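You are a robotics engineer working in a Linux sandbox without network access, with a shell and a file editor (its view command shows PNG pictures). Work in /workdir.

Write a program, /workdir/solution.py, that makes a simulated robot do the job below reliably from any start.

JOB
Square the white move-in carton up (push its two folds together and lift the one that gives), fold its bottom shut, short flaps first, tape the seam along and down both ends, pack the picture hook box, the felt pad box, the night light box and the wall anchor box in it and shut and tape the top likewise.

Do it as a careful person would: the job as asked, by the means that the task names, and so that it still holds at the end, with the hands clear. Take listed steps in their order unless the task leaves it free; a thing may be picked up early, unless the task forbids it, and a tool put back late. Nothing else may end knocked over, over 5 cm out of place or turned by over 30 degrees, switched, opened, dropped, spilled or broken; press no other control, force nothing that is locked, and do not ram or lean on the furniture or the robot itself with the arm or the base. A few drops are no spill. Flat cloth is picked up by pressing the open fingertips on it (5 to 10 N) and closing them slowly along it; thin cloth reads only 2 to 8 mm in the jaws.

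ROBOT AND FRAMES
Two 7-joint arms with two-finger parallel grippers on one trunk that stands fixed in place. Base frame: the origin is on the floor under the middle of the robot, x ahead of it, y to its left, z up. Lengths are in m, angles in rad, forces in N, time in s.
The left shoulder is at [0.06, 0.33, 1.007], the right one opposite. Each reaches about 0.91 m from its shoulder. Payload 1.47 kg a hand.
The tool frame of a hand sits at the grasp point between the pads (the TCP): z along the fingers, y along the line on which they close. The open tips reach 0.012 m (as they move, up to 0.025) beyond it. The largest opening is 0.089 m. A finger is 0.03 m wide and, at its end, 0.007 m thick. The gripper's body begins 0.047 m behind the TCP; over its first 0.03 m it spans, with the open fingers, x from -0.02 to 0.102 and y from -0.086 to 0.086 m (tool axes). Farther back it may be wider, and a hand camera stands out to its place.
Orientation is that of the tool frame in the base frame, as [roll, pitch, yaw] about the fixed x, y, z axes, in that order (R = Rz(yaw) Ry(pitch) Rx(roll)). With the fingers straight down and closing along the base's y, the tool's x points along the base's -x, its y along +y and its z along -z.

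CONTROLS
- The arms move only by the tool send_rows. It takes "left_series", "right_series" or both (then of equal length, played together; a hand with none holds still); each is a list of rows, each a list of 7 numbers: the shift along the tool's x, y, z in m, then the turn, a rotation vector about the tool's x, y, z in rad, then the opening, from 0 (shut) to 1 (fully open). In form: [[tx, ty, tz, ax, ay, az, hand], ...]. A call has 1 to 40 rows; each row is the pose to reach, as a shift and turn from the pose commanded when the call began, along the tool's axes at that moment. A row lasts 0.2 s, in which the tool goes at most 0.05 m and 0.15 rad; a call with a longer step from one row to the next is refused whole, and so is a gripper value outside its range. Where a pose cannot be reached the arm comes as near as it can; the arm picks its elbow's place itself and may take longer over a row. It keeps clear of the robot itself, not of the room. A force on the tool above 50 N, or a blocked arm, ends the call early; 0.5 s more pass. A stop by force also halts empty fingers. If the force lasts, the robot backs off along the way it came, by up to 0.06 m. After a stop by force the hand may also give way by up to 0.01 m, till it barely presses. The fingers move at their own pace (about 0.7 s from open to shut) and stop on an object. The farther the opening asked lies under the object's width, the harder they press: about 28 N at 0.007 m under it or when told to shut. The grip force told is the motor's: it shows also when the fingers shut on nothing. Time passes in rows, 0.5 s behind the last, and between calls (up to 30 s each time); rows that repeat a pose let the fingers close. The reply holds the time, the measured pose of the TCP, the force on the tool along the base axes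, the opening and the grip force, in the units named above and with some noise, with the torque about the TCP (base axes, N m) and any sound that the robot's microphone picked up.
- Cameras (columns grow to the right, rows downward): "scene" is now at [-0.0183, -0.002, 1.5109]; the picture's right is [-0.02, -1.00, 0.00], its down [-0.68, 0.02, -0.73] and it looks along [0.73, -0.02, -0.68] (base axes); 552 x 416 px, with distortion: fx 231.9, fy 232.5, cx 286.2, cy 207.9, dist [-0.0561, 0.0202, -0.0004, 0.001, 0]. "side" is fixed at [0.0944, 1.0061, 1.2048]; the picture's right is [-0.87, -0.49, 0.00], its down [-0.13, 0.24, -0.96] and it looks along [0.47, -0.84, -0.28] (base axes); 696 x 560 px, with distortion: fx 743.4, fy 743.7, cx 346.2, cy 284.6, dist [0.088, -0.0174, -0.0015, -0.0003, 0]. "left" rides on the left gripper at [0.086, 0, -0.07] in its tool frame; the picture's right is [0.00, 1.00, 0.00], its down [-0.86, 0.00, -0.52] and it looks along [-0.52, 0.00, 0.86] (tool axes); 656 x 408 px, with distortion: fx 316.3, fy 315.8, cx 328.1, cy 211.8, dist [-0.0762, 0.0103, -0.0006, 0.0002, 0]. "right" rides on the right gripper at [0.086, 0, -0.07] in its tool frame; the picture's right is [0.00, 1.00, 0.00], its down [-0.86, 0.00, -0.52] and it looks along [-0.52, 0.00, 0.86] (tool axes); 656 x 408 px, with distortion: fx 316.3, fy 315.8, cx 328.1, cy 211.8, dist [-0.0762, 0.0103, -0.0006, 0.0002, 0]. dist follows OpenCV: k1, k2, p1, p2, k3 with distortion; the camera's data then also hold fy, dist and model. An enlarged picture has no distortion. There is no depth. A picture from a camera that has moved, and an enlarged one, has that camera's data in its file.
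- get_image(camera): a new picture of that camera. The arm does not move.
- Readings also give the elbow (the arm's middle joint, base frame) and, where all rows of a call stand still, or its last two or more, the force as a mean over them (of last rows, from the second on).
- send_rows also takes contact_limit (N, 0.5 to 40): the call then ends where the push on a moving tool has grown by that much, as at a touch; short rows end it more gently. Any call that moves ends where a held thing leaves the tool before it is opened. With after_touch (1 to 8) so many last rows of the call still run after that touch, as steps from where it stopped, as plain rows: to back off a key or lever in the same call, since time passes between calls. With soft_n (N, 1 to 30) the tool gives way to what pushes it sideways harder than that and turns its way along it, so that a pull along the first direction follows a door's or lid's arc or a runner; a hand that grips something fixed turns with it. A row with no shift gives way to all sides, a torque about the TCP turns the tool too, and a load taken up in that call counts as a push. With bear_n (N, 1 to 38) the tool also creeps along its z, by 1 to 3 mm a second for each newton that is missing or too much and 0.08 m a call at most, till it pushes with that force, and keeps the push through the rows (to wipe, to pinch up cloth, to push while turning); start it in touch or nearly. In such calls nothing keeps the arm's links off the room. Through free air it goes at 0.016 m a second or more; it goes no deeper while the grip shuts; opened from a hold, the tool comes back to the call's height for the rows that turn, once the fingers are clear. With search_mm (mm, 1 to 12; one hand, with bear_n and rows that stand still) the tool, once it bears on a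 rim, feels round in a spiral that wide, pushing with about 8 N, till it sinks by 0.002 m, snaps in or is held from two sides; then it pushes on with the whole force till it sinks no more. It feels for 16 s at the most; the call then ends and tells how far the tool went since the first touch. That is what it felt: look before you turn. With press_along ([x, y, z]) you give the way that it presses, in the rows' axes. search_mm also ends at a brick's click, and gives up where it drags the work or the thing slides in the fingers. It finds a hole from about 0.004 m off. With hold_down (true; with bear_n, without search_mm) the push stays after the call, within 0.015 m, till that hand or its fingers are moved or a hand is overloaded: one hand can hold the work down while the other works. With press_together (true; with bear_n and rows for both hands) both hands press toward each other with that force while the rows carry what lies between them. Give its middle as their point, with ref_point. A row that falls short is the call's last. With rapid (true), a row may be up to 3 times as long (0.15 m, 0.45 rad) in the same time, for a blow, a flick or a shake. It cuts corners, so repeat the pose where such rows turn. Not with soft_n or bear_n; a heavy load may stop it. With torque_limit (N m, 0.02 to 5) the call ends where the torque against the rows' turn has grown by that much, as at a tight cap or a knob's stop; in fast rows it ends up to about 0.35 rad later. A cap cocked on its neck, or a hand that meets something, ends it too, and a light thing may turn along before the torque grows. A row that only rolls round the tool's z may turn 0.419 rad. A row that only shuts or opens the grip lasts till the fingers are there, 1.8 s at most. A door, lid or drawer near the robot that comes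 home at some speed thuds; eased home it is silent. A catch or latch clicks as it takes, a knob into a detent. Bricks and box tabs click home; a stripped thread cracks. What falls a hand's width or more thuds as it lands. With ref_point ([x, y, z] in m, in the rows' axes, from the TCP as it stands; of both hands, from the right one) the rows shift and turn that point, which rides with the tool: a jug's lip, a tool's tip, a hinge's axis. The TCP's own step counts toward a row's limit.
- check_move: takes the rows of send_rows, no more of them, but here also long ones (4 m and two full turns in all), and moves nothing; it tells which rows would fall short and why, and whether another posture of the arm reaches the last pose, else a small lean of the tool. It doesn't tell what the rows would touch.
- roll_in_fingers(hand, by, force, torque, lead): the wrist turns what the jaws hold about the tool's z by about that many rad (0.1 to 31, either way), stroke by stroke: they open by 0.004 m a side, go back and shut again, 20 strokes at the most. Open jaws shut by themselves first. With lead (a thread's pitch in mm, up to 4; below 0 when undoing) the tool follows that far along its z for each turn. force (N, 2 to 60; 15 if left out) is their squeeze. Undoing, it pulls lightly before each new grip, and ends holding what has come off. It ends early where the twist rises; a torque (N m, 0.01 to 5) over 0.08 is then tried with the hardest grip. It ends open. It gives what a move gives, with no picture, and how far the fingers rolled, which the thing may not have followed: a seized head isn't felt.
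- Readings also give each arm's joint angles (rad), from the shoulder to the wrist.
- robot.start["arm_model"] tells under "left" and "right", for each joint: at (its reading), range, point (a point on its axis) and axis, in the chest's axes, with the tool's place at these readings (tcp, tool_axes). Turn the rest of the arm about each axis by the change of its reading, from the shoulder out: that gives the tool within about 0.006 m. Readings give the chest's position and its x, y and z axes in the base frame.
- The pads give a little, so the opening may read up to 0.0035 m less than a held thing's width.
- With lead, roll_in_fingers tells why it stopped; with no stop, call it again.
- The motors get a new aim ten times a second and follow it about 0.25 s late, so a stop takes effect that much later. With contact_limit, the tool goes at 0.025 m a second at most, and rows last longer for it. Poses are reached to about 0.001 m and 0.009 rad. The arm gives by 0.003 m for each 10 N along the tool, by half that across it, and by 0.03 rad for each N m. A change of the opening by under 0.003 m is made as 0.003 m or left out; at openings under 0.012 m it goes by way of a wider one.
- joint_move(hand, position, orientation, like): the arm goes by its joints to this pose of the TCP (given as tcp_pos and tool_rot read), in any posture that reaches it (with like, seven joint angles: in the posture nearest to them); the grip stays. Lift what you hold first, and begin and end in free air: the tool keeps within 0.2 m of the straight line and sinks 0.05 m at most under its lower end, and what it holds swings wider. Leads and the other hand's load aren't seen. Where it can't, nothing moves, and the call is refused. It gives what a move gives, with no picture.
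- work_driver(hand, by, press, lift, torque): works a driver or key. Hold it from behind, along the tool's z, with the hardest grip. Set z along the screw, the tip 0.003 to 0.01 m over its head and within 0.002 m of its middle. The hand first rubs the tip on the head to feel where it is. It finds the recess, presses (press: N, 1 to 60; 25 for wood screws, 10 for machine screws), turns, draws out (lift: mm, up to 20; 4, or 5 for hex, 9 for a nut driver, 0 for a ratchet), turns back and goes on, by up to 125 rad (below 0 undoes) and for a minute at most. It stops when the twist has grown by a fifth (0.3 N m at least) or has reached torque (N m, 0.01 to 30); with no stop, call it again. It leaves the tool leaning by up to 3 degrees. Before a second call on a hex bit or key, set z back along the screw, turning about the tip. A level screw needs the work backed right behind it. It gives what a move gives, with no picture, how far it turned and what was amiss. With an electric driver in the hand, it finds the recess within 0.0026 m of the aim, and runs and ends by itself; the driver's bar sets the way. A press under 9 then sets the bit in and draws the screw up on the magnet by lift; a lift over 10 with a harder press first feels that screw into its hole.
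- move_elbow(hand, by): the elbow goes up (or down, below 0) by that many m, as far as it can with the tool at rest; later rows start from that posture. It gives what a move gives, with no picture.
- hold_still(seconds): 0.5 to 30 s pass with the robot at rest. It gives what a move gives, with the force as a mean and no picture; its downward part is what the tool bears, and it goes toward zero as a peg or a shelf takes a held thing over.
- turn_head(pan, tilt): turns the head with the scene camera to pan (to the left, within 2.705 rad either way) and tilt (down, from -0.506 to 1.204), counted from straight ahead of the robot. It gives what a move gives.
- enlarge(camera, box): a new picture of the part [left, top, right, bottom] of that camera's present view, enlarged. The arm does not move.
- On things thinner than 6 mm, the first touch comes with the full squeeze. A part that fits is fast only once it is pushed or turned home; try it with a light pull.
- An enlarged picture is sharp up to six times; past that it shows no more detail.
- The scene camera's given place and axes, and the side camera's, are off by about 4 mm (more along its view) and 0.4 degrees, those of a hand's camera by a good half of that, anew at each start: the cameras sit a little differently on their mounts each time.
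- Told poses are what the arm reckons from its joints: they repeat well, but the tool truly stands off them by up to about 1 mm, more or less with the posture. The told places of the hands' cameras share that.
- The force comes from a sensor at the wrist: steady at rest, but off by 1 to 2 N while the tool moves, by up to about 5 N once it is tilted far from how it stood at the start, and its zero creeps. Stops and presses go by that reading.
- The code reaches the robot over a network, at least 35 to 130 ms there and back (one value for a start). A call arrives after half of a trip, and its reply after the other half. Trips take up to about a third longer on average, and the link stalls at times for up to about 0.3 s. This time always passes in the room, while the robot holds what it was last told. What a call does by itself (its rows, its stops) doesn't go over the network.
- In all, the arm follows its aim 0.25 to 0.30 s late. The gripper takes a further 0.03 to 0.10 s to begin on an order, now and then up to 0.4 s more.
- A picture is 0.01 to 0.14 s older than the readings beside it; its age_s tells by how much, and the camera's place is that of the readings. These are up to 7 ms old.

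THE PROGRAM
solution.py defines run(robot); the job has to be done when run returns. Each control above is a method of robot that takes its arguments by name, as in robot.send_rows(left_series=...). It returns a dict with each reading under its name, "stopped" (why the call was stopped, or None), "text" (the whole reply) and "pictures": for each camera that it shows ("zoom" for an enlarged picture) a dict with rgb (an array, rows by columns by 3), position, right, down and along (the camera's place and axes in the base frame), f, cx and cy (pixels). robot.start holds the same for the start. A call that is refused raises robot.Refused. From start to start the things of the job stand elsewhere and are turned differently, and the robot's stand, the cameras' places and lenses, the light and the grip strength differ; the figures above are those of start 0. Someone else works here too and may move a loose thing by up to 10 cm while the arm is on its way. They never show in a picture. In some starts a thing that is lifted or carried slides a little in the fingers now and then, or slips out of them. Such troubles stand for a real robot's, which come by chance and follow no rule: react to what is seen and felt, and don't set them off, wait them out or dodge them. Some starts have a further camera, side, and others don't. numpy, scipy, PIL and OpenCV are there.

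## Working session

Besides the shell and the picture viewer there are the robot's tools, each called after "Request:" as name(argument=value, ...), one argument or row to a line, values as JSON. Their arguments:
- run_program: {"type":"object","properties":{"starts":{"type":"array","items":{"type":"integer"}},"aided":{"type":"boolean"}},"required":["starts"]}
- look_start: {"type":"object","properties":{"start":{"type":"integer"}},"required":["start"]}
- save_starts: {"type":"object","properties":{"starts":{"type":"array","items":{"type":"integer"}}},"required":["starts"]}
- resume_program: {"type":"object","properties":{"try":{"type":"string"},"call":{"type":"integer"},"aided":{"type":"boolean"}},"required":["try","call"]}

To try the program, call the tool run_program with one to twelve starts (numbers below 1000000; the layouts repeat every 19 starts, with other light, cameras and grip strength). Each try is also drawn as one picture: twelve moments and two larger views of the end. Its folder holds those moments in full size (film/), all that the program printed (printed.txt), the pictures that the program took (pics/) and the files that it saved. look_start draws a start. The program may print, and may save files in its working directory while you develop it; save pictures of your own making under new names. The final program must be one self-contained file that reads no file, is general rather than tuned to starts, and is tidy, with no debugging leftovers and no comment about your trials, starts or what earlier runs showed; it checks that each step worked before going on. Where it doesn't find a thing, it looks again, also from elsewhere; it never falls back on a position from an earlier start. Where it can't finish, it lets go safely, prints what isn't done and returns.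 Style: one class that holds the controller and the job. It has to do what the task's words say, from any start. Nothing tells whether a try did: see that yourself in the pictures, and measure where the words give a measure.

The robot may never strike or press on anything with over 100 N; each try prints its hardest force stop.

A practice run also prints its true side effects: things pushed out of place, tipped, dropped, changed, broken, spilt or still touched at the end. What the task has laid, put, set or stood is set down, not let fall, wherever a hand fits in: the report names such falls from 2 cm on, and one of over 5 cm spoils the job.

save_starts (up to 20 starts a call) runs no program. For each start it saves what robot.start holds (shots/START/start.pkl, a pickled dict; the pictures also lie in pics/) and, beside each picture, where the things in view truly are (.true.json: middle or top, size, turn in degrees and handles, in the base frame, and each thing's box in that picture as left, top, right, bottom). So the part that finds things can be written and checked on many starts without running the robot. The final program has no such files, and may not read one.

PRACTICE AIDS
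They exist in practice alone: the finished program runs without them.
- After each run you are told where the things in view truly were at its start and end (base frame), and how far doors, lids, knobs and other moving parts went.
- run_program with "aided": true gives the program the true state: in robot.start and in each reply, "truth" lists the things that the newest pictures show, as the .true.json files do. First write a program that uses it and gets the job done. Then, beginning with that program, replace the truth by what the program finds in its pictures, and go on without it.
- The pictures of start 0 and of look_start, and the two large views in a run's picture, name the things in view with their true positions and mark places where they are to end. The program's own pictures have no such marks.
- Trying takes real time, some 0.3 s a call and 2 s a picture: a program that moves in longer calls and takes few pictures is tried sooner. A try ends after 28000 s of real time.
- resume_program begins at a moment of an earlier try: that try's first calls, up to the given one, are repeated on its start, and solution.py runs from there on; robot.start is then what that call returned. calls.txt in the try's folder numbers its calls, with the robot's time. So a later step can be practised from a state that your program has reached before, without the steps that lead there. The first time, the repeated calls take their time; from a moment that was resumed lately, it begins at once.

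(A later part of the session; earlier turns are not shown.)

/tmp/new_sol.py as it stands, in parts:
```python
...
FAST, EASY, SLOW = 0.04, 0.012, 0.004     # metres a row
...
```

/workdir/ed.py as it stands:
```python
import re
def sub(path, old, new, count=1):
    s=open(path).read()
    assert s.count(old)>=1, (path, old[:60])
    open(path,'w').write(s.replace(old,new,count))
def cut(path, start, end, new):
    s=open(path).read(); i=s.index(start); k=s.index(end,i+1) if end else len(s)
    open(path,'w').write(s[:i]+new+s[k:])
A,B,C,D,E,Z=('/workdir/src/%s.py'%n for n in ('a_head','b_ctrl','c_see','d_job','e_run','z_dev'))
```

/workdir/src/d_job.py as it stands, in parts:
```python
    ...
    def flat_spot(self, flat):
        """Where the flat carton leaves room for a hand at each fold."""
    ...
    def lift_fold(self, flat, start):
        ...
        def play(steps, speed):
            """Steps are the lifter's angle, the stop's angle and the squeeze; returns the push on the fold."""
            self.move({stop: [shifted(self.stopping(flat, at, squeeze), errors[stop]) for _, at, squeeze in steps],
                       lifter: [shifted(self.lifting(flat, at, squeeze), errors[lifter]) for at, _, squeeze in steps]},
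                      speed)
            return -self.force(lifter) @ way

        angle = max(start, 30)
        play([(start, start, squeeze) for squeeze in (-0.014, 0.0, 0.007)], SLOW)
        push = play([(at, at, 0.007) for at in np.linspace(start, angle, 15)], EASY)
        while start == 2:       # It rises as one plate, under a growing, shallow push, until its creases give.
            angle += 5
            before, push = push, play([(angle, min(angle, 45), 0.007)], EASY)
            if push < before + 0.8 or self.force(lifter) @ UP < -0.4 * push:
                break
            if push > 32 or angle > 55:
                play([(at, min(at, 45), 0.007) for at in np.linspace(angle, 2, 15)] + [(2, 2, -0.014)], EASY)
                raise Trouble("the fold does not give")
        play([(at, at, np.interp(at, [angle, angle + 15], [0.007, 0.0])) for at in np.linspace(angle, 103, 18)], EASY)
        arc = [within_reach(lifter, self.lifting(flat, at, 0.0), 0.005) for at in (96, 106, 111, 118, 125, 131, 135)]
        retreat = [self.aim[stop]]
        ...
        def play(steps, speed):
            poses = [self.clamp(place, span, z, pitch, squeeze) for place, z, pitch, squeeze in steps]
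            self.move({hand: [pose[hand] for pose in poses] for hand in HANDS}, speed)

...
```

```bash
cd /workdir; cat src/z_dev.py | sed -n 1,260p; cat build.sh
```

```text
import pickle, json, time, traceback, os
from PIL import Image
np.set_printoptions(precision=4, suppress=True, linewidth=220)
LOG = open('log.txt', 'w')
def log(*a): LOG.write(' '.join(map(str, a)) + '\n'); LOG.flush()
def P(p): return '(%.4f,%.4f,%.1f)' % tuple(p) if p is not None else None
_fit = fit_edges
FITS = []
def fit_edges(picture, edges, guess, shift, turn):
    t = time.time(); r = _fit(picture, edges, guess, shift, turn)
    im = np.ascontiguousarray(picture['rgb']).copy()
    for a, b in edges:
        for k in np.linspace(0, 1, max(2, int(np.linalg.norm(b - a) / 0.008))):
            u = project(picture, placed(r[0], a + (b - a) * k)); cv2.circle(im, (int(u[0] * 16), int(u[1] * 16)), 14, (255, 0, 255), -1, cv2.LINE_AA, 4)
    FITS.append(1); Image.fromarray(im).save('fit_%03d.png' % len(FITS))
    log('  fit', len(FITS), P(guess), '->', P(r[0]), 'seen %.2f' % r[1], '%.1fs' % (time.time() - t))
    return r
class Dev(CartonJob):
    def __init__(s, robot):
        s.lastf = {h: 0 for h in HANDS}; s.n = 0; s.T = {}; s.said = {}
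        super().__init__(robot); s.truth(robot.start)
    def truth(s, r):
        s.cur = {t['name'].replace('white move-in carton', 'C').strip(): t for t in r.get('truth') or []}
        s.T.update(s.cur)
    def state(s):
        o = []
        for n, t in sorted(s.cur.items()):
            if 'now' in t:
                if n.endswith(('back wall', 'right wall')): continue
                k = ''.join(w[0] if w != 'back' else 'k' for w in n.split()[1:]); v = '%d' % round(t['now'])
            elif 'gun' in n and s.held['right']:
                p = s.pose('right'); A = np.diag([1, -1, -1]) @ s.first_hold.axes @ p.axes.T; c = A @ (np.array(t['centre']) - p.at); h = A @ (np.array(t['centre']) - t['handles'][0])
                k = 'inhand'; v = '%d,%d,%d/%d' % (*np.round(c * 500) * 2, round(math.degrees(math.atan2(h[2], h[0]))))
            elif 'centre' in t: k = n.split()[-2 if 'box' in n else -1][:4]; v = '%s/%d/%d' % (','.join('%.3f' % x for x in t['centre']), t.get('yaw', 0), t.get('tilt', 0))
            else: continue
            if s.said.get(k, '0') != v: o.append(k + '=' + v); s.said[k] = v
        return ' '.join(o)
    def call(s, control, **a):
        r = super().call(control, **a); s.n += 1; s.truth(r)
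        if 'left_tcp_pos' in r and control not in ('enlarge', 'get_image'):
            hs = [h for h in HANDS if h + '_series' in a or a.get('hand') == h or np.linalg.norm(s.force(h) - s.lastf[h]) > 2.5]
            for h in hs: s.lastf[h] = s.force(h)
            extra = [l[:150] for l in r['text'].split('\n') if not l.startswith(('clock', 'left_', 'right_', 'chest', 'head', 'left joints', 'right joints', 'stops so far'))]
            extra = ['TOUCH' if 'as much as was asked' in e else e for e in extra]
            if control == 'joint_move': extra.append('JOINTMOVE')
            for h in hs:
                q = r[h + '_joint angles']
                if abs(q[4]) > 1.9 or q[5] < 0.45 or os.environ.get('Q') or getattr(s, 'showq', 0): extra.append('Q' + h[0].upper() + ','.join('%.1f' % x for x in q))
            log(s.n, *['%s%s F%s%s' % (h[0].upper(), ','.join('%.3f' % x for x in r[h + '_tcp_pos']), ','.join('%.1f' % x for x in s.force(h)), ' w%.4f' % r[h + '_width'] if r[h + '_finger_force'] > 3 and r[h + '_width'] > 0.001 else '') for h in hs], *extra, '|', s.state())
        else:
            st = s.state()
            if st: log(s.n, control, '|', st)
        return r
    def withdraw(s):
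        log('  where', *[l.split(', in ')[-1] + ':' + l.split('line ')[1].split(',')[0] for l in traceback.format_exc().split('\n') if 'File' in l]); s.save('trouble%d' % s.n); super().withdraw()
    def correct_sight(s, seen, true):
        super().correct_sight(seen, true); log('  sight', true - seen, s.sight_error)
    def err(s, place):
        t = s.cur.get('C'); lw = s.T.get('C left wall', {}).get('now', 90); err = ''
        if t and t.get('tilt', 0) > 80 and 'centre' in t:
            yaw = wrap(t['yaw'], 180); up = t['centre'][2] < 0.83; off = heading(t['yaw'] + (-lw if up else lw)) * 0.075
            c = np.array(t['centre']) + off; a, b = local(Place(c[0], c[1], yaw), point(place)); err = 'ERR %.0f,%.0f,%.1f' % (a * 1000, b * 1000, wrap(place.yaw - yaw, 180))
        return 'lw=%d ' % lw + err
    def find_shape(s, shapes):
        name = super().find_shape(shapes); log('  found', str(name).replace('None', '-').replace(' ', ''), P(s.carton), s.err(s.carton)); return name
    def glimpse(s, shape, shift, turn):
        r = super().glimpse(shape, shift, turn)
        if turn: log('  note glimpse', P(r), s.err(r) if r else '')
        return r
    def stays_put(s):
        r = super().stays_put()
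        if not r: log('  note MOVED?')
        return r
    def find_slip(s):
        r = super().find_slip()
        if s.held['right']: log('  note slip', np.round((r - s.first_slip) * [1000, 57.3], 1))
        else: log('  note pitch %.0f grip %.1f' % (math.degrees(math.acos(min(1, -s.first_hold.axes[2, 2]))), s.reply['right_finger_force']))
        return r
    def find_fallen_gun(s):
        r = super().find_fallen_gun(); g = s.T.get('red tape gun'); log('  note fallen', r[0], P(r[1]), g and (g['centre'], g.get('yaw'), g.get('tilt'), 'handle off %s' % np.round(1000 * (np.array(g['handles'][0]) - joined(joined(lying_pose(r[1]), resting(*r[0])), Pose(np.array([-0.129, -0.0255, 0.769]), np.eye(3))).at)))); return r
    def fit_box(s, *a):
        r = super().fit_box(*a); s.lastbox = r[0]; return r
    def note(s, *a): log('  note', *a)
    def best_spot(s, wish, yaws, zones, foot, poses, swept=None, butt=None):
        r = super().best_spot(wish, yaws, zones, foot, poses, swept, butt)
        if butt is not None: log('  note butt %.3f' % np.linalg.norm(placed(r, butt) - SHOULDERS['right']))
        log('  spot', P(wish), '->', P(r), 'room %.3f foot %.3f reach' % (s.room(placed(r, zones)[None])[0], placed(r, foot)[:, 0].min() - s.table_edge), np.round([spare_reach(h, p) for h, p in poses(r)], 3))
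        im = np.repeat(np.clip(128 + s.clearance * 1500, 0, 255).astype(np.uint8)[..., None], 3, 2); im[s.clearance < 0] = (200, 0, 0)
        for q in ((placed(r, zones)[:, :2] - MAP_CORNER) / MAP_CELL).astype(int): im[q[0], q[1]] = (0, 0, 255)
        im[int((s.table_edge - MAP_CORNER[0]) / MAP_CELL)] = (0, 255, 0)
        Image.fromarray(im[::-1, ::-1]).save('spot_%03d.png' % s.n)
        return r
    def save(s, name):
        d = {k: v for k, v in s.__dict__.items() if k != 'robot' and not callable(v)}
        pickle.dump(json.loads('{}') or freeze(d), open('state_%s.pkl' % name, 'wb')); log('=== %s call %d t=%.0f carton %s' % (name, s.n, s.reply['clock'], P(s.carton)), *[h[0].upper() + ','.join('%.1f' % q for q in s.reply[h + '_joint angles']) for h in HANDS])
    def load(s, path):
        s.__dict__.update(thaw(pickle.load(open(path, 'rb')))); s.reply = dict(s.reply, **{k: v for k, v in s.robot.start.items() if k.startswith(('left_', 'right_'))}); s.said = {}
    def snap(s, at, radius=0.25): s.look_at(np.array(at, float), radius)
def freeze(o):
    if o is GUN: return {'__gun': 1}
    if isinstance(o, (Pose, Place, Box, Shape)): return {'__nt': type(o).__name__, 'v': [freeze(x) for x in o]}
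    if isinstance(o, dict): return {k: freeze(v) for k, v in o.items()}
    if isinstance(o, (list, tuple)): return type(o)(freeze(x) for x in o)
    return o
def thaw(o):
    if isinstance(o, dict) and '__gun' in o: return GUN
    if isinstance(o, dict): return globals()[o['__nt']](*[thaw(x) for x in o['v']]) if '__nt' in o else {k: thaw(v) for k, v in o.items()}
    if isinstance(o, (list, tuple)): return type(o)(thaw(x) for x in o)
    return o
def print(*a): log('!!', *a)
def run(robot):
    j = Dev(robot)
    if STATE: j.load(STATE)
    todo = [s for _, steps in j.stages() for s in steps]
    steps = []
    for s in STEPS:
        m = re.fullmatch(r'(\d*):(\d*)(!?)', s)
        steps += [(i, todo[i], m.group(3)) for i in range(int(m.group(1) or 0), int(m.group(2) or len(todo)))] if m else [(None, s, '!')]
    try:
        for k, (i, step, once) in enumerate(steps):
            if i is None:
                j.save('x%d' % k); exec(step if '(' in step else 'j.%s()' % step, dict(globals(), j=j))
            else:
                j.save('s%02d' % i); step() if once else j.attempt(step)
        j.save('end')
    except Exception:
        log(*[l.strip()[-70:] for l in traceback.format_exc().split('\n')[1:] if 'File' in l][2:], traceback.format_exc().split('\n')[-2]); j.save('fail')
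        if j.carton: j.snap(point(j.carton, z=0.85), 0.35)
#!/bin/bash
# build.sh                       -> final solution.py
# build.sh STATE step step ...   -> dev solution.py (STATE = - or run:name)
cd /workdir
if [ $# = 0 ]; then cat src/[a-y]_*.py > solution.py; else
  st=$1; shift
  [ "$st" = - ] && st="" || st=$(ls /workdir/runs/${st%%:*}*/state_*${st##*:}*.pkl | head -1)
  cat src/[a-z]_*.py e.py > solution.py
  python3 - "$st" "$@" >> solution.py <<'PY'
import sys
print('STATE=%r\nSTEPS=%r'%(sys.argv[1],sys.argv[2:]))
PY
  [ -n "$st" ] && grep -h "=== $(basename $st .pkl | cut -c7-)" $(dirname $st)/log.txt
fi
python3 -m py_compile solution.py
```

```bash
cd /workdir; cat src/e_run.py; cat src/c_see.py
```

```text
    # The whole job

    def withdraw(self):
        """Put down what the hands hold, let go of the carton and park."""
        def rise(hand):
            if self.held[hand]:
                raised = shifted(self.aim[hand], max(0.0, self.middle + 0.25 - self.aim[hand].at[2]) * UP)
                self.go(hand, within_reach(hand, raised), speed=0.02)

        def put_down(hand):
            if self.held[hand] == GUN:
                self.put_gun_back(*self.gun_way(self.gun_home, 0.05, self.middle + 0.11 - TABLE))
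            elif self.held[hand]:
                self.put_aside(hand)

        def let_go(hand):
            if not self.held[hand] and not self.parked(hand):
                self.grip(hand, min(OPEN, self.pose(hand).gap + 0.015))
                self.go(hand, within_reach(hand, shifted(self.aim[hand], 0.06 * UP)), speed=EASY)

        def leave(hand):
            if not self.held[hand]:
                self.park(hand)

        for action in (rise, put_down, let_go, leave) * 2:
            for hand in HANDS[::-1]:
                with contextlib.suppress(Trouble, self.robot.Refused):
                    action(hand)

    def attempt(self, step):
        """Do a step; if it fails, let go and begin it anew from what is then seen."""
        for tries_left in range(5, -1, -1):
            try:
                return step()
            except (Trouble, self.robot.Refused) as trouble:
                print(f"Trouble: {trouble}")
                self.withdraw()
                if not tries_left or any(self.held.values()):
                    raise

    def stages(self):
        return [("squaring the carton up", [self.survey, self.square_up]),
                ("standing it bottom up", [self.stand_up, self.swing_round]),
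                ("folding the bottom's short flaps", [self.fold_short_flaps, self.crease_short_flaps]),
                ("shutting and taping the bottom", [self.seal]),
                ("turning the carton upright", [self.fetch_gun, self.turn_upright, self.spread_long_flaps]),
                *((f"packing the {box.name}", [partial(self.pack, box)]) for box in BOXES),
                ("shutting and taping the top", [self.seal]),
                ("putting the tape gun back", [self.fetch_gun])]

    def do_job(self):
        stages = self.stages()
        for index, (_, steps) in enumerate(stages):
            try:
                for step in steps:
                    self.attempt(step)
            except (Trouble, self.robot.Refused):
                print("Not done: " + "; ".join(name for name, _ in stages[index:]) + ".")
                return
        print("The carton is packed and taped.")


def run(robot):
    CartonJob(robot).do_job()

    # Looking

    def picture(self, control, **arguments):
        picture = dict(next(iter(self.call(control, **arguments)["pictures"].values())))
        return corrected(picture, self.sight_error) if arguments["camera"] == "scene" else picture

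    def correct_sight(self, seen, true):
        """Correct the scene camera by a point that it has seen and a hand camera has measured from nearby."""
        def misfit(error):
            camera = corrected(self.overview, error - self.sight_error)
            misses = [(project(camera, spot) - pixel) / 0.35 for pixel, spot in self.sightings]
            return np.hstack([*misses, error / SIGHT_DOUBT])

        self.sightings.append((project(self.overview, seen), true))
        error = least_squares(misfit, self.sight_error).x
        self.overview, self.sight_error = corrected(self.overview, error - self.sight_error), error

    def look_around(self):
        self.overview = self.picture("get_image", camera="scene")
        return self.overview

    def look_at(self, spot, radius):
        """An enlarged picture of the scene camera."""
        rows, columns = self.overview["rgb"].shape[:2]
        half = self.overview["f"] * radius / ((spot - self.overview["position"]) @ self.overview["along"])
        half = np.minimum([half, half * rows / columns], [columns / 2, rows / 2])
        middle = np.clip(project(self.overview, spot), half, [columns, rows] - half)
        return self.picture("enlarge", camera="scene", box=[int(v) for v in (*(middle - half), *(middle + half))])

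    def views(self, hand, spot):
        """Pictures of the table: from the head, first round this spot, and then from a hand held over it."""
        yield self.look_at(spot, 0.4)
        self.park(*HANDS)
        yield self.look_around()
        for half in (LEFT_HALF, RIGHT_HALF):
            yield self.look_at(half, 0.45)
        self.travel({hand: Pose(np.array([0.45, spot[1], 1.1]), leaning(-AHEAD, 45, AHEAD), OPEN)}, 1.06)
        picture = self.picture("get_image", camera=hand)
        self.park(hand)
        yield picture

    def find_flat(self):
        """The flat carton; its yaw points from the fold that stays down to the fold that lifts."""
        def stencil(along, across):
            outside = np.maximum(abs(along) - FLAT[0] / 2, abs(across) - FLAT[1] / 2)
            return outside < 0, (outside >= 0) & (outside < 0.02)

        for view in self.views("right", (LEFT_HALF + 2 * RIGHT_HALF) / 3):
            masks = colours(plan_view(view, FLAT_TOP))
            rough, score = best_match([masks["white"], masks["blue"]], stencil, 0.26, range(-180, 0, 4))
            if score < 0.7:
                continue
            picture = self.look_at(point(rough, z=FLAT_TOP), 0.32)
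            flat, seen = fit_edges(picture, rectangle(*FLAT, FLAT_TOP), rough, 0.02, 5)
            if seen < 0.6:
                continue
            grey = picture["rgb"].mean(-1).astype(np.float32)
            slots = []
            for side in (-1, 1):
                strip = lattice(side * (LENGTH - WIDTH) / 2 + np.linspace(-0.008, 0.008, 17),
                                np.r_[-0.115:-0.06:0.005, 0.065:0.12:0.005], FLAT_TOP)
                shade = np.median(sample(grey, project(picture, placed(flat, strip))), axis=1)
                slots.append(shade.min() / shade.max())
            flat = flat if slots[0] < slots[1] else flat._replace(yaw=flat.yaw + 180)
            return fit_edges(picture, FLAT_EDGES, flat, 0.01, 2)[0]
        raise Trouble("the flat carton is not to be seen")

    def fit_flat(self, guess):
        """The flat carton where it should be, or else wherever it has got to."""
        picture = self.look_at(point(guess, z=FLAT_TOP), 0.32)
        flat, seen = fit_edges(picture, FLAT_EDGES, guess, 0.025, 6)
        return flat if seen > 0.6 else self.find_flat()

    def look_at_shape(self, place, shape, margin):
        corners = placed(place, np.vstack(seen_edges(self.overview, place, shape)))
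        return self.look_at((corners.min(0) + corners.max(0)) / 2, 0.24 + margin)

    def find_shape(self, shapes):
        """Which of these shapes the carton has, and its place: near the last, or wherever it has got to."""
        fits, guess = [], self.carton
        for shift, turn, handicap in ((0.02, 8, 0.0), (0.12, 24, 0.08)):
            picture = self.look_at_shape(guess, list(shapes.values())[len(shapes) // 2], shift)
            for name, shape in shapes.items():
                place, seen = fit_edges(picture, seen_edges(picture, guess, shape), guess, shift, turn)
                fits.append((seen - handicap, name, place))
            seen, name, place = max(fits, key=lambda fit: fit[0])
            if seen > 0.8:
                break
        if seen < 0.58:
            raise Trouble("the carton does not stand as it should")
        self.carton, self.shape = place, shapes[name]
        return name

    def glimpse(self, shape, shift, turn):
        """The place of the carton while the hands hide a part of it, or None."""
        picture = self.look_at_shape(self.carton, shape, 0.75 * shift)
        place, seen = fit_edges(picture, seen_edges(picture, self.carton, shape), self.carton, shift, turn)
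        return place if seen > 0.4 else None

    def stays_put(self):
        place = self.glimpse(self.shape, 0.11, 0)
        return place is not None and apart(place, self.carton) < 0.006

    def find_tube(self):
        """Look at the carton on its side; returns how far its end walls are raised."""
        return self.find_shape({angle: tube(angle) for angle in range(2, 107, 8)})

    def find_carton(self, middle, *flaps, shears=(SHEAR,)):
        """Look where the standing carton is now; its upper flaps stand at one of these sets of angles."""
        self.flaps, _ = self.find_shape({(angles, shear): standing(middle, angles, shear)
                                         for angles in flaps for shear in shears})
        return self.carton

    def find_open_tube(self):
        return self.find_carton(ON_FLAPS, ALL_UP, shears=range(-12, 13, 4))

    def find_box(self, box):
        """A box by the colours of its lid, wherever it lies outside the carton."""
        def stencil(along, across):
            outside = np.maximum(abs(along) - box.length / 2, abs(across) - box.width / 2)
            stripe = across > 0.27 * box.width
            return (outside < 0) & ~stripe, (outside < 0) & stripe, (outside > 0.004) & (outside < 0.016)

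        def match(picture):
            masks = colours(plan_view(picture, BOARD + box.height))
            along, across = local(self.carton, MAP)
            label = masks[box.label] & ((abs(along) > LENGTH / 2) | (abs(across) > WIDTH / 2))
            return best_match([label, masks[box.stripe], ~label], stencil, 0.07, range(-180, 180, 6))

        for view in self.views("left", LEFT_HALF):
            rough, score = match(view)
            if score > 0.35:
                picture = self.look_at(point(rough, z=BOARD + box.height), 0.15)
                rough, score = match(picture)
                place, seen = max((self.fit_box(picture, box, rough._replace(yaw=rough.yaw + turn), 0.026)
                                   for turn in (0, 90)), key=lambda fit: fit[1])
                if score > 0.5 and seen > 0.7:
                    return place
        raise Trouble(f"the {box.name} is not to be seen")

    @staticmethod
    def fit_box(picture, box, guess, shift):
        shapes = [block(box.length, box.width, box.height, foot) for foot in (BOARD, TABLE)]
        return max((fit_edges(picture, seen_edges(picture, guess, shape), guess, shift, 12) for shape in shapes),
                   key=lambda fit: fit[1])

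    def find_gun(self):
        """The middle of the gun's roll, and the way that its tip points."""
        def stencil(along, across):
            radius = np.hypot(along, across)
            handle = (abs(along + 0.125) < 0.055) & (abs(across - GUN_GRIP[1]) < 0.012)
            return radius < 0.03, (radius > 0.038) & (radius < 0.052), handle

        for view in self.views("right", RIGHT_HALF):
            masks = colours(plan_view(view, TABLE + 0.05))
            rough, score = best_match([masks["red"], masks["orange"], masks["red"]], stencil, 0.2, range(-180, 180, 6))
            gun = self.fit_gun(rough) if score > 0.6 else None
            if gun:
                return gun
        raise Trouble("the tape gun is not to be seen")

    def find_fallen_gun(self):
        """How the gun rests and where, whichever side it has fallen on."""
        matches = []
        for view in self.views("right", RIGHT_HALF):
            _, _, place = match_gun(view, Place(*RIGHT_HALF[:2], 0.0), GUN_RESTS, 180, 12)
            _, rest, place = match_gun(view, place, GUN_RESTS, 180, 6)
            matches.append(match_gun(view, place, [rest], 6, 1.5))
            if matches[-1][0] > 0.74:
                break
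        score, rest, place = max(matches)
        if score < 0.6:
            raise Trouble("the tape gun is not to be seen")
        return rest, place

    def fit_gun(self, guess):
        """The gun if it lies on its plate close to this place, or None."""
        picture = self.look_at(point(guess, -0.05, z=TABLE + 0.04), 0.2)
        gun, seen = fit_edges(picture, GUN_EDGES, guess, 0.015, 8)
        handle = project(picture, placed(gun, GUN_BUTT + np.outer(np.linspace(0.015, 0.11, 9), AHEAD)))
        return gun if seen > 0.55 and colours(sample(picture["rgb"], handle))["red"].mean() > 0.7 else None

    def find_slip(self):
        """How the held gun lies between the pads, by the dark groove round its hub in the hand camera's picture."""
        def misfit(slip):
            to_gun = joined(slipped(self.first_hold, *slip), inverse(self.pose("right")))
            eye, ways = to_gun.at + to_gun.axes @ picture["position"], lines @ to_gun.axes.T
            return np.linalg.norm(eye[:2] + ways[:, :2] * (ROLL_TOP - eye[2]) / ways[:, 2:], axis=1) - HUB_RADIUS

        picture = self.picture("get_image", camera="right")
        shade = np.log(cv2.blur(np.float32(picture["rgb"][..., 1]), (5, 5)) + 8)
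        grooves = cv2.morphologyEx(shade, cv2.MORPH_BLACKHAT, np.ones((21, 21), np.uint8))
        gun = joined(self.pose("right"), inverse(self.gun_hold))
        spokes = project(picture, gun.at + HUB_SPOKES @ gun.axes.T)
        depths = sample(grooves, spokes, cv2.BORDER_CONSTANT)
        rim = spokes[np.arange(len(spokes)), depths.argmax(1)][depths.max(1) > 0.2]
        if len(rim) > 30:
            lines = sight_lines(picture, rim)
            fit = least_squares(misfit, np.zeros(3), x_scale=[0.001, 0.01, 0.001], loss="soft_l1", f_scale=0.0003)
            if np.mean(abs(fit.fun) < 0.001) > 0.6 and abs(fit.x[2]) < 0.008:
                return fit.x[:2]
        raise Trouble("the tape gun hangs askew in the hand")

    def check_hold(self):
        """Allow for how far the gun has slid and turned between the pads; returns whether that is little."""
        slip = self.find_slip() - self.first_slip
        self.gun_hold = slipped(self.first_hold, *slip)
        return abs(slip[0]) < 0.012 and abs(slip[1]) < 0.15

    def map_table(self, flat=None):
        """Chart the table's front edge and how far each spot lies from anything but the flat carton."""
        view = plan_view(self.look_around(), TABLE)
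        masks = colours(view)
        bare = masks["blue"] & ~masks["azure"]
        if flat:
            light = np.where(bare, view[..., 2], 0)[:, abs(MAP[0, :, 1] + 0.15) < 0.4]
            rows = np.percentile(light, 70, axis=1)
            self.table_edge = MAP[np.argmax(rows > 0.75 * np.median(light[light > 0])), 0, 0]
            along, across = local(flat, MAP)
            bare |= (abs(along) < FLAT[0] / 2 + 0.014) & (abs(across) < FLAT[1] / 2 + 0.014)
        taken = ~bare & (MAP[..., 0] > self.table_edge + 0.015)
        taken = cv2.morphologyEx(np.uint8(taken), cv2.MORPH_OPEN, np.ones((8, 8), np.uint8))
        along, across = local(self.gun, MAP)
        taken[np.hypot(along, across) < 0.056] = 1
        taken[(along > -0.19) & (along < 0.12) & (abs(across - GUN_GRIP[1]) < 0.015)] = 1
        self.clearance = MAP_CELL * (cv2.distanceTransform(1 - taken, cv2.DIST_L2, 5)
                                     - cv2.distanceTransform(taken, cv2.DIST_L2, 5))

    def room(self, points):
        """How far the nearest of each set of points stays from other things."""
        return sample(self.clearance, ((points[..., :2] - MAP_CORNER) / MAP_CELL)[..., ::-1]).min(-1)

    def best_spot(self, wish, yaws, zones, foot, poses, swept=None, butt=None):
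        """The place near wish with room in its zones, the table under its foot and its poses in reach.

        The points of swept need room on the way there, and the point butt keeps off the right shoulder.
        """
        grid = lattice(wish.x % 0.01 + np.arange(0.42, 0.76, 0.01), wish.y + np.arange(-0.25, 0.25, 0.01), 0.0)
        grid, best = grid.reshape(-1, 3), (-np.inf, wish)
        for yaw in yaws:
            origin = Place(0.0, 0.0, yaw)
            margins = [self.room(grid[:, None] + placed(origin, zones)),
                       grid[:, 0] + placed(origin, foot)[:, 0].min() - self.table_edge]
            margins += [spare_reach(hand, shifted(pose, grid)) for hand, pose in poses(origin)]
            for share in (0.25, 0.5, 0.75) if swept is not None else ():
                passing = grid[:, None] * share + placed(between(wish, origin, share), swept)
                margins.append(self.room(passing) + 0.012)
            if butt is not None:
                margins.append(np.linalg.norm(grid + placed(origin, butt) - SHOULDERS["right"], axis=1) - 0.17)
            score = (np.minimum(np.min(margins, axis=0), 0.015) * 30 + np.minimum(margins, 0.03).sum(0)
                     - np.linalg.norm(grid - point(wish), axis=1) - 0.002 * abs(yaw - wish.yaw))
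            if score.max() > best[0]:
                best = (score.max(), Place(*grid[score.argmax(), :2], yaw))
        return best[1]
```

```bash
cd /workdir; cat e.py | head -60; PYTHONPATH=/workdir python3 - <<'E'
from ed import *
sub(D,'''        play([(start, start, squeeze) for squeeze in (-0.014, 0.0, 0.007)], SLOW)
        push = play([(at, at, 0.007) for at in np.linspace(start, angle, 15)], EASY)
''','''        play([(start, start, squeeze) for squeeze in (-0.014, 0.0, 0.007)], SLOW)
        if start > 2:           # In sinking back it has crept away from the lifting hand.
            flat = self.flat_spot(flat)
        push = play([(at, at, 0.007) for at in np.linspace(start, angle, 15)], EASY)
''')
E
./build.sh - '0:1' 'ajar(j,62,75,90,103,110)'
```

```text
def stepwise(j):
    """dev: cut the wall strokes of lay_tape into 4 mm calls"""
    go=j.go
    def slow(hand,*poses,speed=FAST,turn=0.12):
        d=poses[0].at-j.aim[hand].at
        if speed==0.006 and len(poses)==1 and abs(d[2])>0.03 and np.hypot(*d[:2])<0.005:
            a=j.aim[hand]
            for s in np.linspace(0,1,int(abs(d[2])/0.004)+1)[1:]:
                go(hand,poses[0]._replace(at=a.at+d*s),speed=speed); g=joined(j.pose('right'),inverse(j.gun_hold)); log('  note depth %.1f'%(1000*(j.middle+HEIGHT/2+CARD/2-(g.at+g.axes@ROLLER)[2])))
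        else: go(hand,*poses,speed=speed,turn=turn)
    j.go=slow
def shots(j):
    j.park('right'); j.look_around(); t=j.T['red tape gun']; c=np.array(t['centre']); log('  note gun',t); j.snap(c,0.22)
    j.travel({'right':within_reach('right',Pose(c+[-0.07,0,0.19],leaning(-AHEAD,20,AHEAD),0.06))},1.03); j.picture('get_image',camera='right'); j.park('right')
def lifts(j,n):
    j.carton=Place(0.63,-0.15,-14); j.middle=UPRIGHT
    for k in range(n):
        try:
            j.take_gun(); t0=j.reply['clock']; j.carton=Place(0.6,-0.3,-14)
            w=sum(j.gun_way(j.gun,0.145,0.055),[])
            j.go('right',*w,speed=0.025,turn=0.09); j.check_hold()
            for _ in range(3): j.nudge('right',0.002*UP)
            log('  note lift',k,'t=%.1f'%(j.reply['clock']-t0))
            j.put_gun_back()
        except Trouble as t:
            log('!!',t,k,'t=%.1f'%(j.reply['clock']-t0),j.held); j.snap(j.pose('right').at,0.3); j.withdraw(); j.look_around(); g=j.T['red tape gun']; log('  note gun',g['centre'],g.get('yaw'),g.get('tilt'))
            if g.get('tilt',0)>20 or abs(g.get('yaw',0))>60: shots(j); return
def boxlifts(j,n):
    j.carton=Place(0.3,-0.5,0)
    for k in range(n):
        box=BOXES[k%4]
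        try:
            j.carton=Place(0.62,-0.4,0); hand,turn,pitch=j.take_box(box); t0=j.reply['clock']; up=j.aim[hand]; grip=joined(lying_pose(j.lastbox,BOARD),j.box_hold(box,turn,pitch))._replace(gap=None)
            for _ in range(2):
                j.travel({hand:j.packing(Place(0.6,-0.1,-14),box,0.2,15)},0.99); j.wait(2); j.travel({hand:up},0.99)
            j.go(hand,shifted(grip,0.04*UP)); log('  note lift',k,'t=%.1f'%(j.reply['clock']-t0)); j.set_down(hand,grip); j.nudge(hand,0.1*UP); j.park(hand,height=0.98)
        except Trouble as t:
            log('!!',t,k,'t=%.1f'%(j.reply['clock']-t0),j.held); j.withdraw(); j.look_around(); g=j.T[box.name]; log('  note box',g); j.snap(g['centre'],0.12)
def halfway(j,slide):
    j.take_gun(); low,high=j.gun_way(j.gun_home,-0.17,0.05,72,slide)
    j.go('right',*low[:3],speed=EASY,turn=0.07); j.held['right']=None; j.grip('right',0.06); j.nudge('right',0.12*UP); j.park('right'); j.look_around()
    log('  note home',P(j.gun_home)); j.attempt(j.fetch_gun); log('  note after',P(j.find_gun()),'home',P(j.gun_home))
def gun_truth(j,tag):
    j.look_around(); g=j.cur.get('red tape gun'); c=j.cur.get('C',{})
    log('  note',tag,g and (g['centre'],g.get('yaw'),g.get('tilt'),g['handles'][0]),'carton',c.get('centre'),c.get('yaw'))
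def drops(j,*cases):
    for back,share in cases:
        j.take_gun()
        low,high=j.gun_way(j.gun_home,-0.17,j.middle+HEIGHT/2-TAPE_ENDS[j.middle]-TABLE,72,0.4) if back else j.gun_way(j.gun,0.144,0.055)
        k=int(share); j.go('right',*low,*high[:(k+3 if back else k)],speed=0.025,turn=0.09); j.held['right']=None
        rest=(high[:k+3][::-1][1:]+low[::-1])[:4] if back else high[k:]+[high[-1]]
        try: j.go('right',rest[0],rest[min(1,len(rest)-1)]._replace(gap=0.034),speed=0.025,turn=0.09)
        except Trouble as t: log('  note',t)
        j.wait(2); j.withdraw(); gun_truth(j,'DROPPED %s'%((back,share),)); j.snap((0.68,-0.38,0.78),0.36); j.save('drop%d'%j.n)
        j.attempt(j.fetch_gun); gun_truth(j,'FETCHED')
def ajar(j,*tops):
    """dev: break off the lift at these angles in turn, then let square_up finish"""
    tops=list(tops); move=j.move; lift=j.lift_fold
    def cut(paths,*a,**k):
        n=[len(p) for p in paths.values()]
```

```bash
cd /workdir; for s in 180 175 146; do echo == $s; grep -E 'found|LIFT|Trouble|===' runs/108_start$s/log.txt | cut -c1-150; done
```

```text
== 180
=== s00 call 0 t=0 carton None L-0.5,-0.3,-0.0,2.0,-0.0,1.4,2.6 R1.3,-0.5,-1.0,2.2,-0.4,1.2,-2.6
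=== x1 call 15 t=24 carton (0.6314,-0.3108,-99.6) L-0.7,-0.1,-0.1,1.8,-0.0,1.4,-0.8 R-0.7,-0.1,-0.1,1.8,-0.0,1.4,-0.8
  found 2 (0.6349,-0.3098,-99.4) lw=2 
  note LIFT from 2 (0.4987,-0.2872,-101.6)
!! Trouble: dev break at 62
=== trouble50 call 50 t=86 carton (0.4987,-0.2872,-101.6) L-0.0,0.8,0.8,1.8,-0.1,0.5,0.3 R-0.3,-0.1,-0.0,2.4,0.4,0.9,-0.3
  found 18 (0.4962,-0.2997,-94.9) lw=17 
  note LIFT from 12 (0.4962,-0.2997,-94.9)
!! Trouble: dev break at 75
=== trouble66 call 66 t=125 carton (0.4962,-0.2997,-94.9) L-0.3,1.0,1.0,2.0,-0.5,0.3,0.7 R-0.2,-0.1,-0.1,2.3,0.4,1.0,-0.4
  found 26 (0.4942,-0.2742,-97.3) lw=26 
  note LIFT from 20 (0.4942,-0.2742,-97.3)
!! Trouble: dev break at 90
=== trouble84 call 84 t=171 carton (0.4942,-0.2742,-97.3) L-0.4,1.0,1.0,2.0,-0.1,0.3,0.2 R-0.3,-0.1,0.2,2.4,0.5,0.9,-0.3
  found 34 (0.4942,-0.2562,-97.5) lw=31 
  note LIFT from 28 (0.4942,-0.2562,-97.5)
!! Trouble: dev break at 103
=== trouble100 call 100 t=212 carton (0.4942,-0.2562,-97.5) L-0.5,1.0,1.1,2.1,0.0,0.3,0.1 R-0.1,-0.1,0.2,2.4,0.5,0.9,-0.1
  found 42 (0.5132,-0.2482,-86.5) lw=41 
  note LIFT from 36 (0.5132,-0.2482,-86.5)
!! Trouble: dev break at 110
=== trouble118 call 118 t=261 carton (0.5132,-0.2482,-86.5) L-0.6,1.0,1.1,2.3,-0.2,0.0,0.4 R-0.0,-0.0,0.1,2.3,0.4,0.9,-0.3
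  found 50 (0.4992,-0.2642,-78.4) lw=53 
  note LIFT from 44 (0.4992,-0.2642,-78.4)
  found 90 (0.4982,-0.2662,-78.9) lw=92 
=== end call 141 t=332 carton (0.4982,-0.2662,-78.9) L-1.8,1.4,2.1,2.6,-0.6,0.9,0.9 R-0.4,0.1,0.1,1.8,0.3,1.4,-0.6
== 175
=== s00 call 0 t=0 carton None L-0.4,0.1,-0.2,1.7,0.0,1.3,2.5 R1.3,-0.7,-0.8,2.2,-0.4,1.5,-2.4
=== x1 call 14 t=22 carton (0.5925,-0.3174,-120.1) L-0.5,-0.1,-0.3,1.8,-0.0,1.4,-0.7 R-0.7,-0.1,-0.1,1.8,-0.0,1.4,-0.8
  found 2 (0.5965,-0.3164,-120.0) lw=2 
  note LIFT from 2 (0.5278,-0.2489,-122.0)
!! Trouble: dev break at 62
=== trouble49 call 49 t=86 carton (0.5278,-0.2489,-122.0) L0.3,1.1,0.4,1.1,0.1,1.1,-0.2 R-0.2,-0.2,0.1,2.5,0.5,0.7,0.1
  found 18 (0.5078,-0.2694,-116.1) lw=14 
  note LIFT from 12 (0.5078,-0.2694,-116.1)
!! Trouble: dev break at 75
=== trouble66 call 66 t=128 carton (0.5078,-0.2694,-116.1) L0.0,1.0,0.7,1.4,0.1,0.9,-0.1 R-0.4,-0.2,0.3,2.5,0.6,0.8,-0.0
  found 26 (0.5268,-0.2434,-115.2) lw=26 
  note LIFT from 20 (0.5268,-0.2434,-115.2)
!! Trouble: dev break at 90
=== trouble83 call 83 t=170 carton (0.5268,-0.2434,-115.2) L-0.2,1.2,0.9,1.4,-0.1,0.9,-0.1 R-0.3,-0.1,0.3,2.4,0.5,0.8,0.1
  found 34 (0.5415,-0.2074,-116.2) lw=31 
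  note LIFT from 28 (0.5415,-0.2074,-116.2)
!! Trouble: dev break at 103
=== trouble100 call 100 t=217 carton (0.5415,-0.2074,-116.2) L-0.2,1.1,0.8,1.3,0.2,1.1,-0.3 R-0.1,0.0,0.4,2.3,0.4,0.7,0.3
  found 42 (0.5721,-0.2005,-99.6) lw=40 
  note LIFT from 36 (0.5721,-0.2005,-99.6)
!! Trouble: dev break at 110
=== trouble118 call 118 t=272 carton (0.5721,-0.2005,-99.6) L-0.5,1.0,0.9,1.8,0.2,0.6,-0.2 R0.0,0.1,0.2,2.1,0.4,0.8,0.0
  found 50 (0.5699,-0.2046,-90.3) lw=53 
  note LIFT from 44 (0.5699,-0.2046,-90.3)
  found 98 (0.5689,-0.2121,-90.5) lw=92 
=== end call 143 t=346 carton (0.5689,-0.2121,-90.5) L-1.5,0.7,1.6,1.9,0.2,1.1,0.0 R-0.4,0.1,0.2,1.8,0.3,1.3,-0.3
== 146
=== s00 call 0 t=0 carton None L0.7,-0.2,-0.2,2.1,-0.0,1.3,-2.6 R1.4,-0.4,-1.1,2.1,-0.4,1.2,-2.7
=== x1 call 15 t=23 carton (0.6019,-0.2577,-91.0) L-0.7,-0.1,-0.0,1.8,0.0,1.4,-0.8 R-0.7,-0.1,-0.1,1.8,-0.0,1.4,-0.8
  found 2 (0.6019,-0.2562,-90.5) lw=2 
  note LIFT from 2 (0.5438,-0.2824,-91.7)
!! Trouble: dev break at 62
=== trouble39 call 39 t=70 carton (0.5438,-0.2824,-91.7) L0.0,0.8,0.7,1.8,-0.2,0.4,0.6 R-0.5,0.1,0.2,2.1,0.4,1.0,-0.4
  found 18 (0.5438,-0.2759,-85.8) lw=15 
  note LIFT from 12 (0.5438,-0.2759,-85.8)
!! Trouble: dev break at 75
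=== trouble57 call 57 t=117 carton (0.5438,-0.2759,-85.8) L-0.3,1.0,0.9,2.0,-0.5,0.1,0.8 R-0.4,0.1,0.2,2.1,0.4,1.0,-0.4
  found 26 (0.5396,-0.2405,-86.5) lw=25 
  note LIFT from 20 (0.5396,-0.2405,-86.5)
!! Trouble: dev break at 90
=== trouble76 call 76 t=166 carton (0.5396,-0.2405,-86.5) L-0.5,1.0,1.0,2.2,-0.2,0.1,0.4 R-0.3,0.1,0.3,2.1,0.4,1.0,-0.3
  found 26 (0.5471,-0.2852,-87.6) lw=29 
  note LIFT from 20 (0.5471,-0.2852,-87.6)
!! Trouble: dev break at 103
=== trouble95 call 95 t=214 carton (0.5471,-0.2852,-87.6) L-0.5,1.1,1.1,2.1,-0.2,0.1,0.4 R-0.2,0.1,0.2,2.1,0.4,1.0,-0.3
  found 42 (0.5376,-0.2982,-80.7) lw=41 
  note LIFT from 36 (0.5376,-0.2982,-80.7)
!! Trouble: dev break at 110
=== trouble113 call 113 t=266 carton (0.5376,-0.2982,-80.7) L-0.4,1.0,1.0,2.2,-0.5,-0.1,0.8 R-0.2,0.1,0.2,2.1,0.4,1.0,-0.4
  found 50 (0.5306,-0.3237,-69.6) lw=50 
  note LIFT from 44 (0.5306,-0.3237,-69.6)
  found 90 (0.5286,-0.3177,-70.4) lw=92 
=== end call 136 t=337 carton (0.5286,-0.3177,-70.4) L0.1,-0.3,-0.0,2.4,-2.1,-0.9,2.9 R-0.4,0.4,-0.1,1.4,0.3,1.6,-0.8
```

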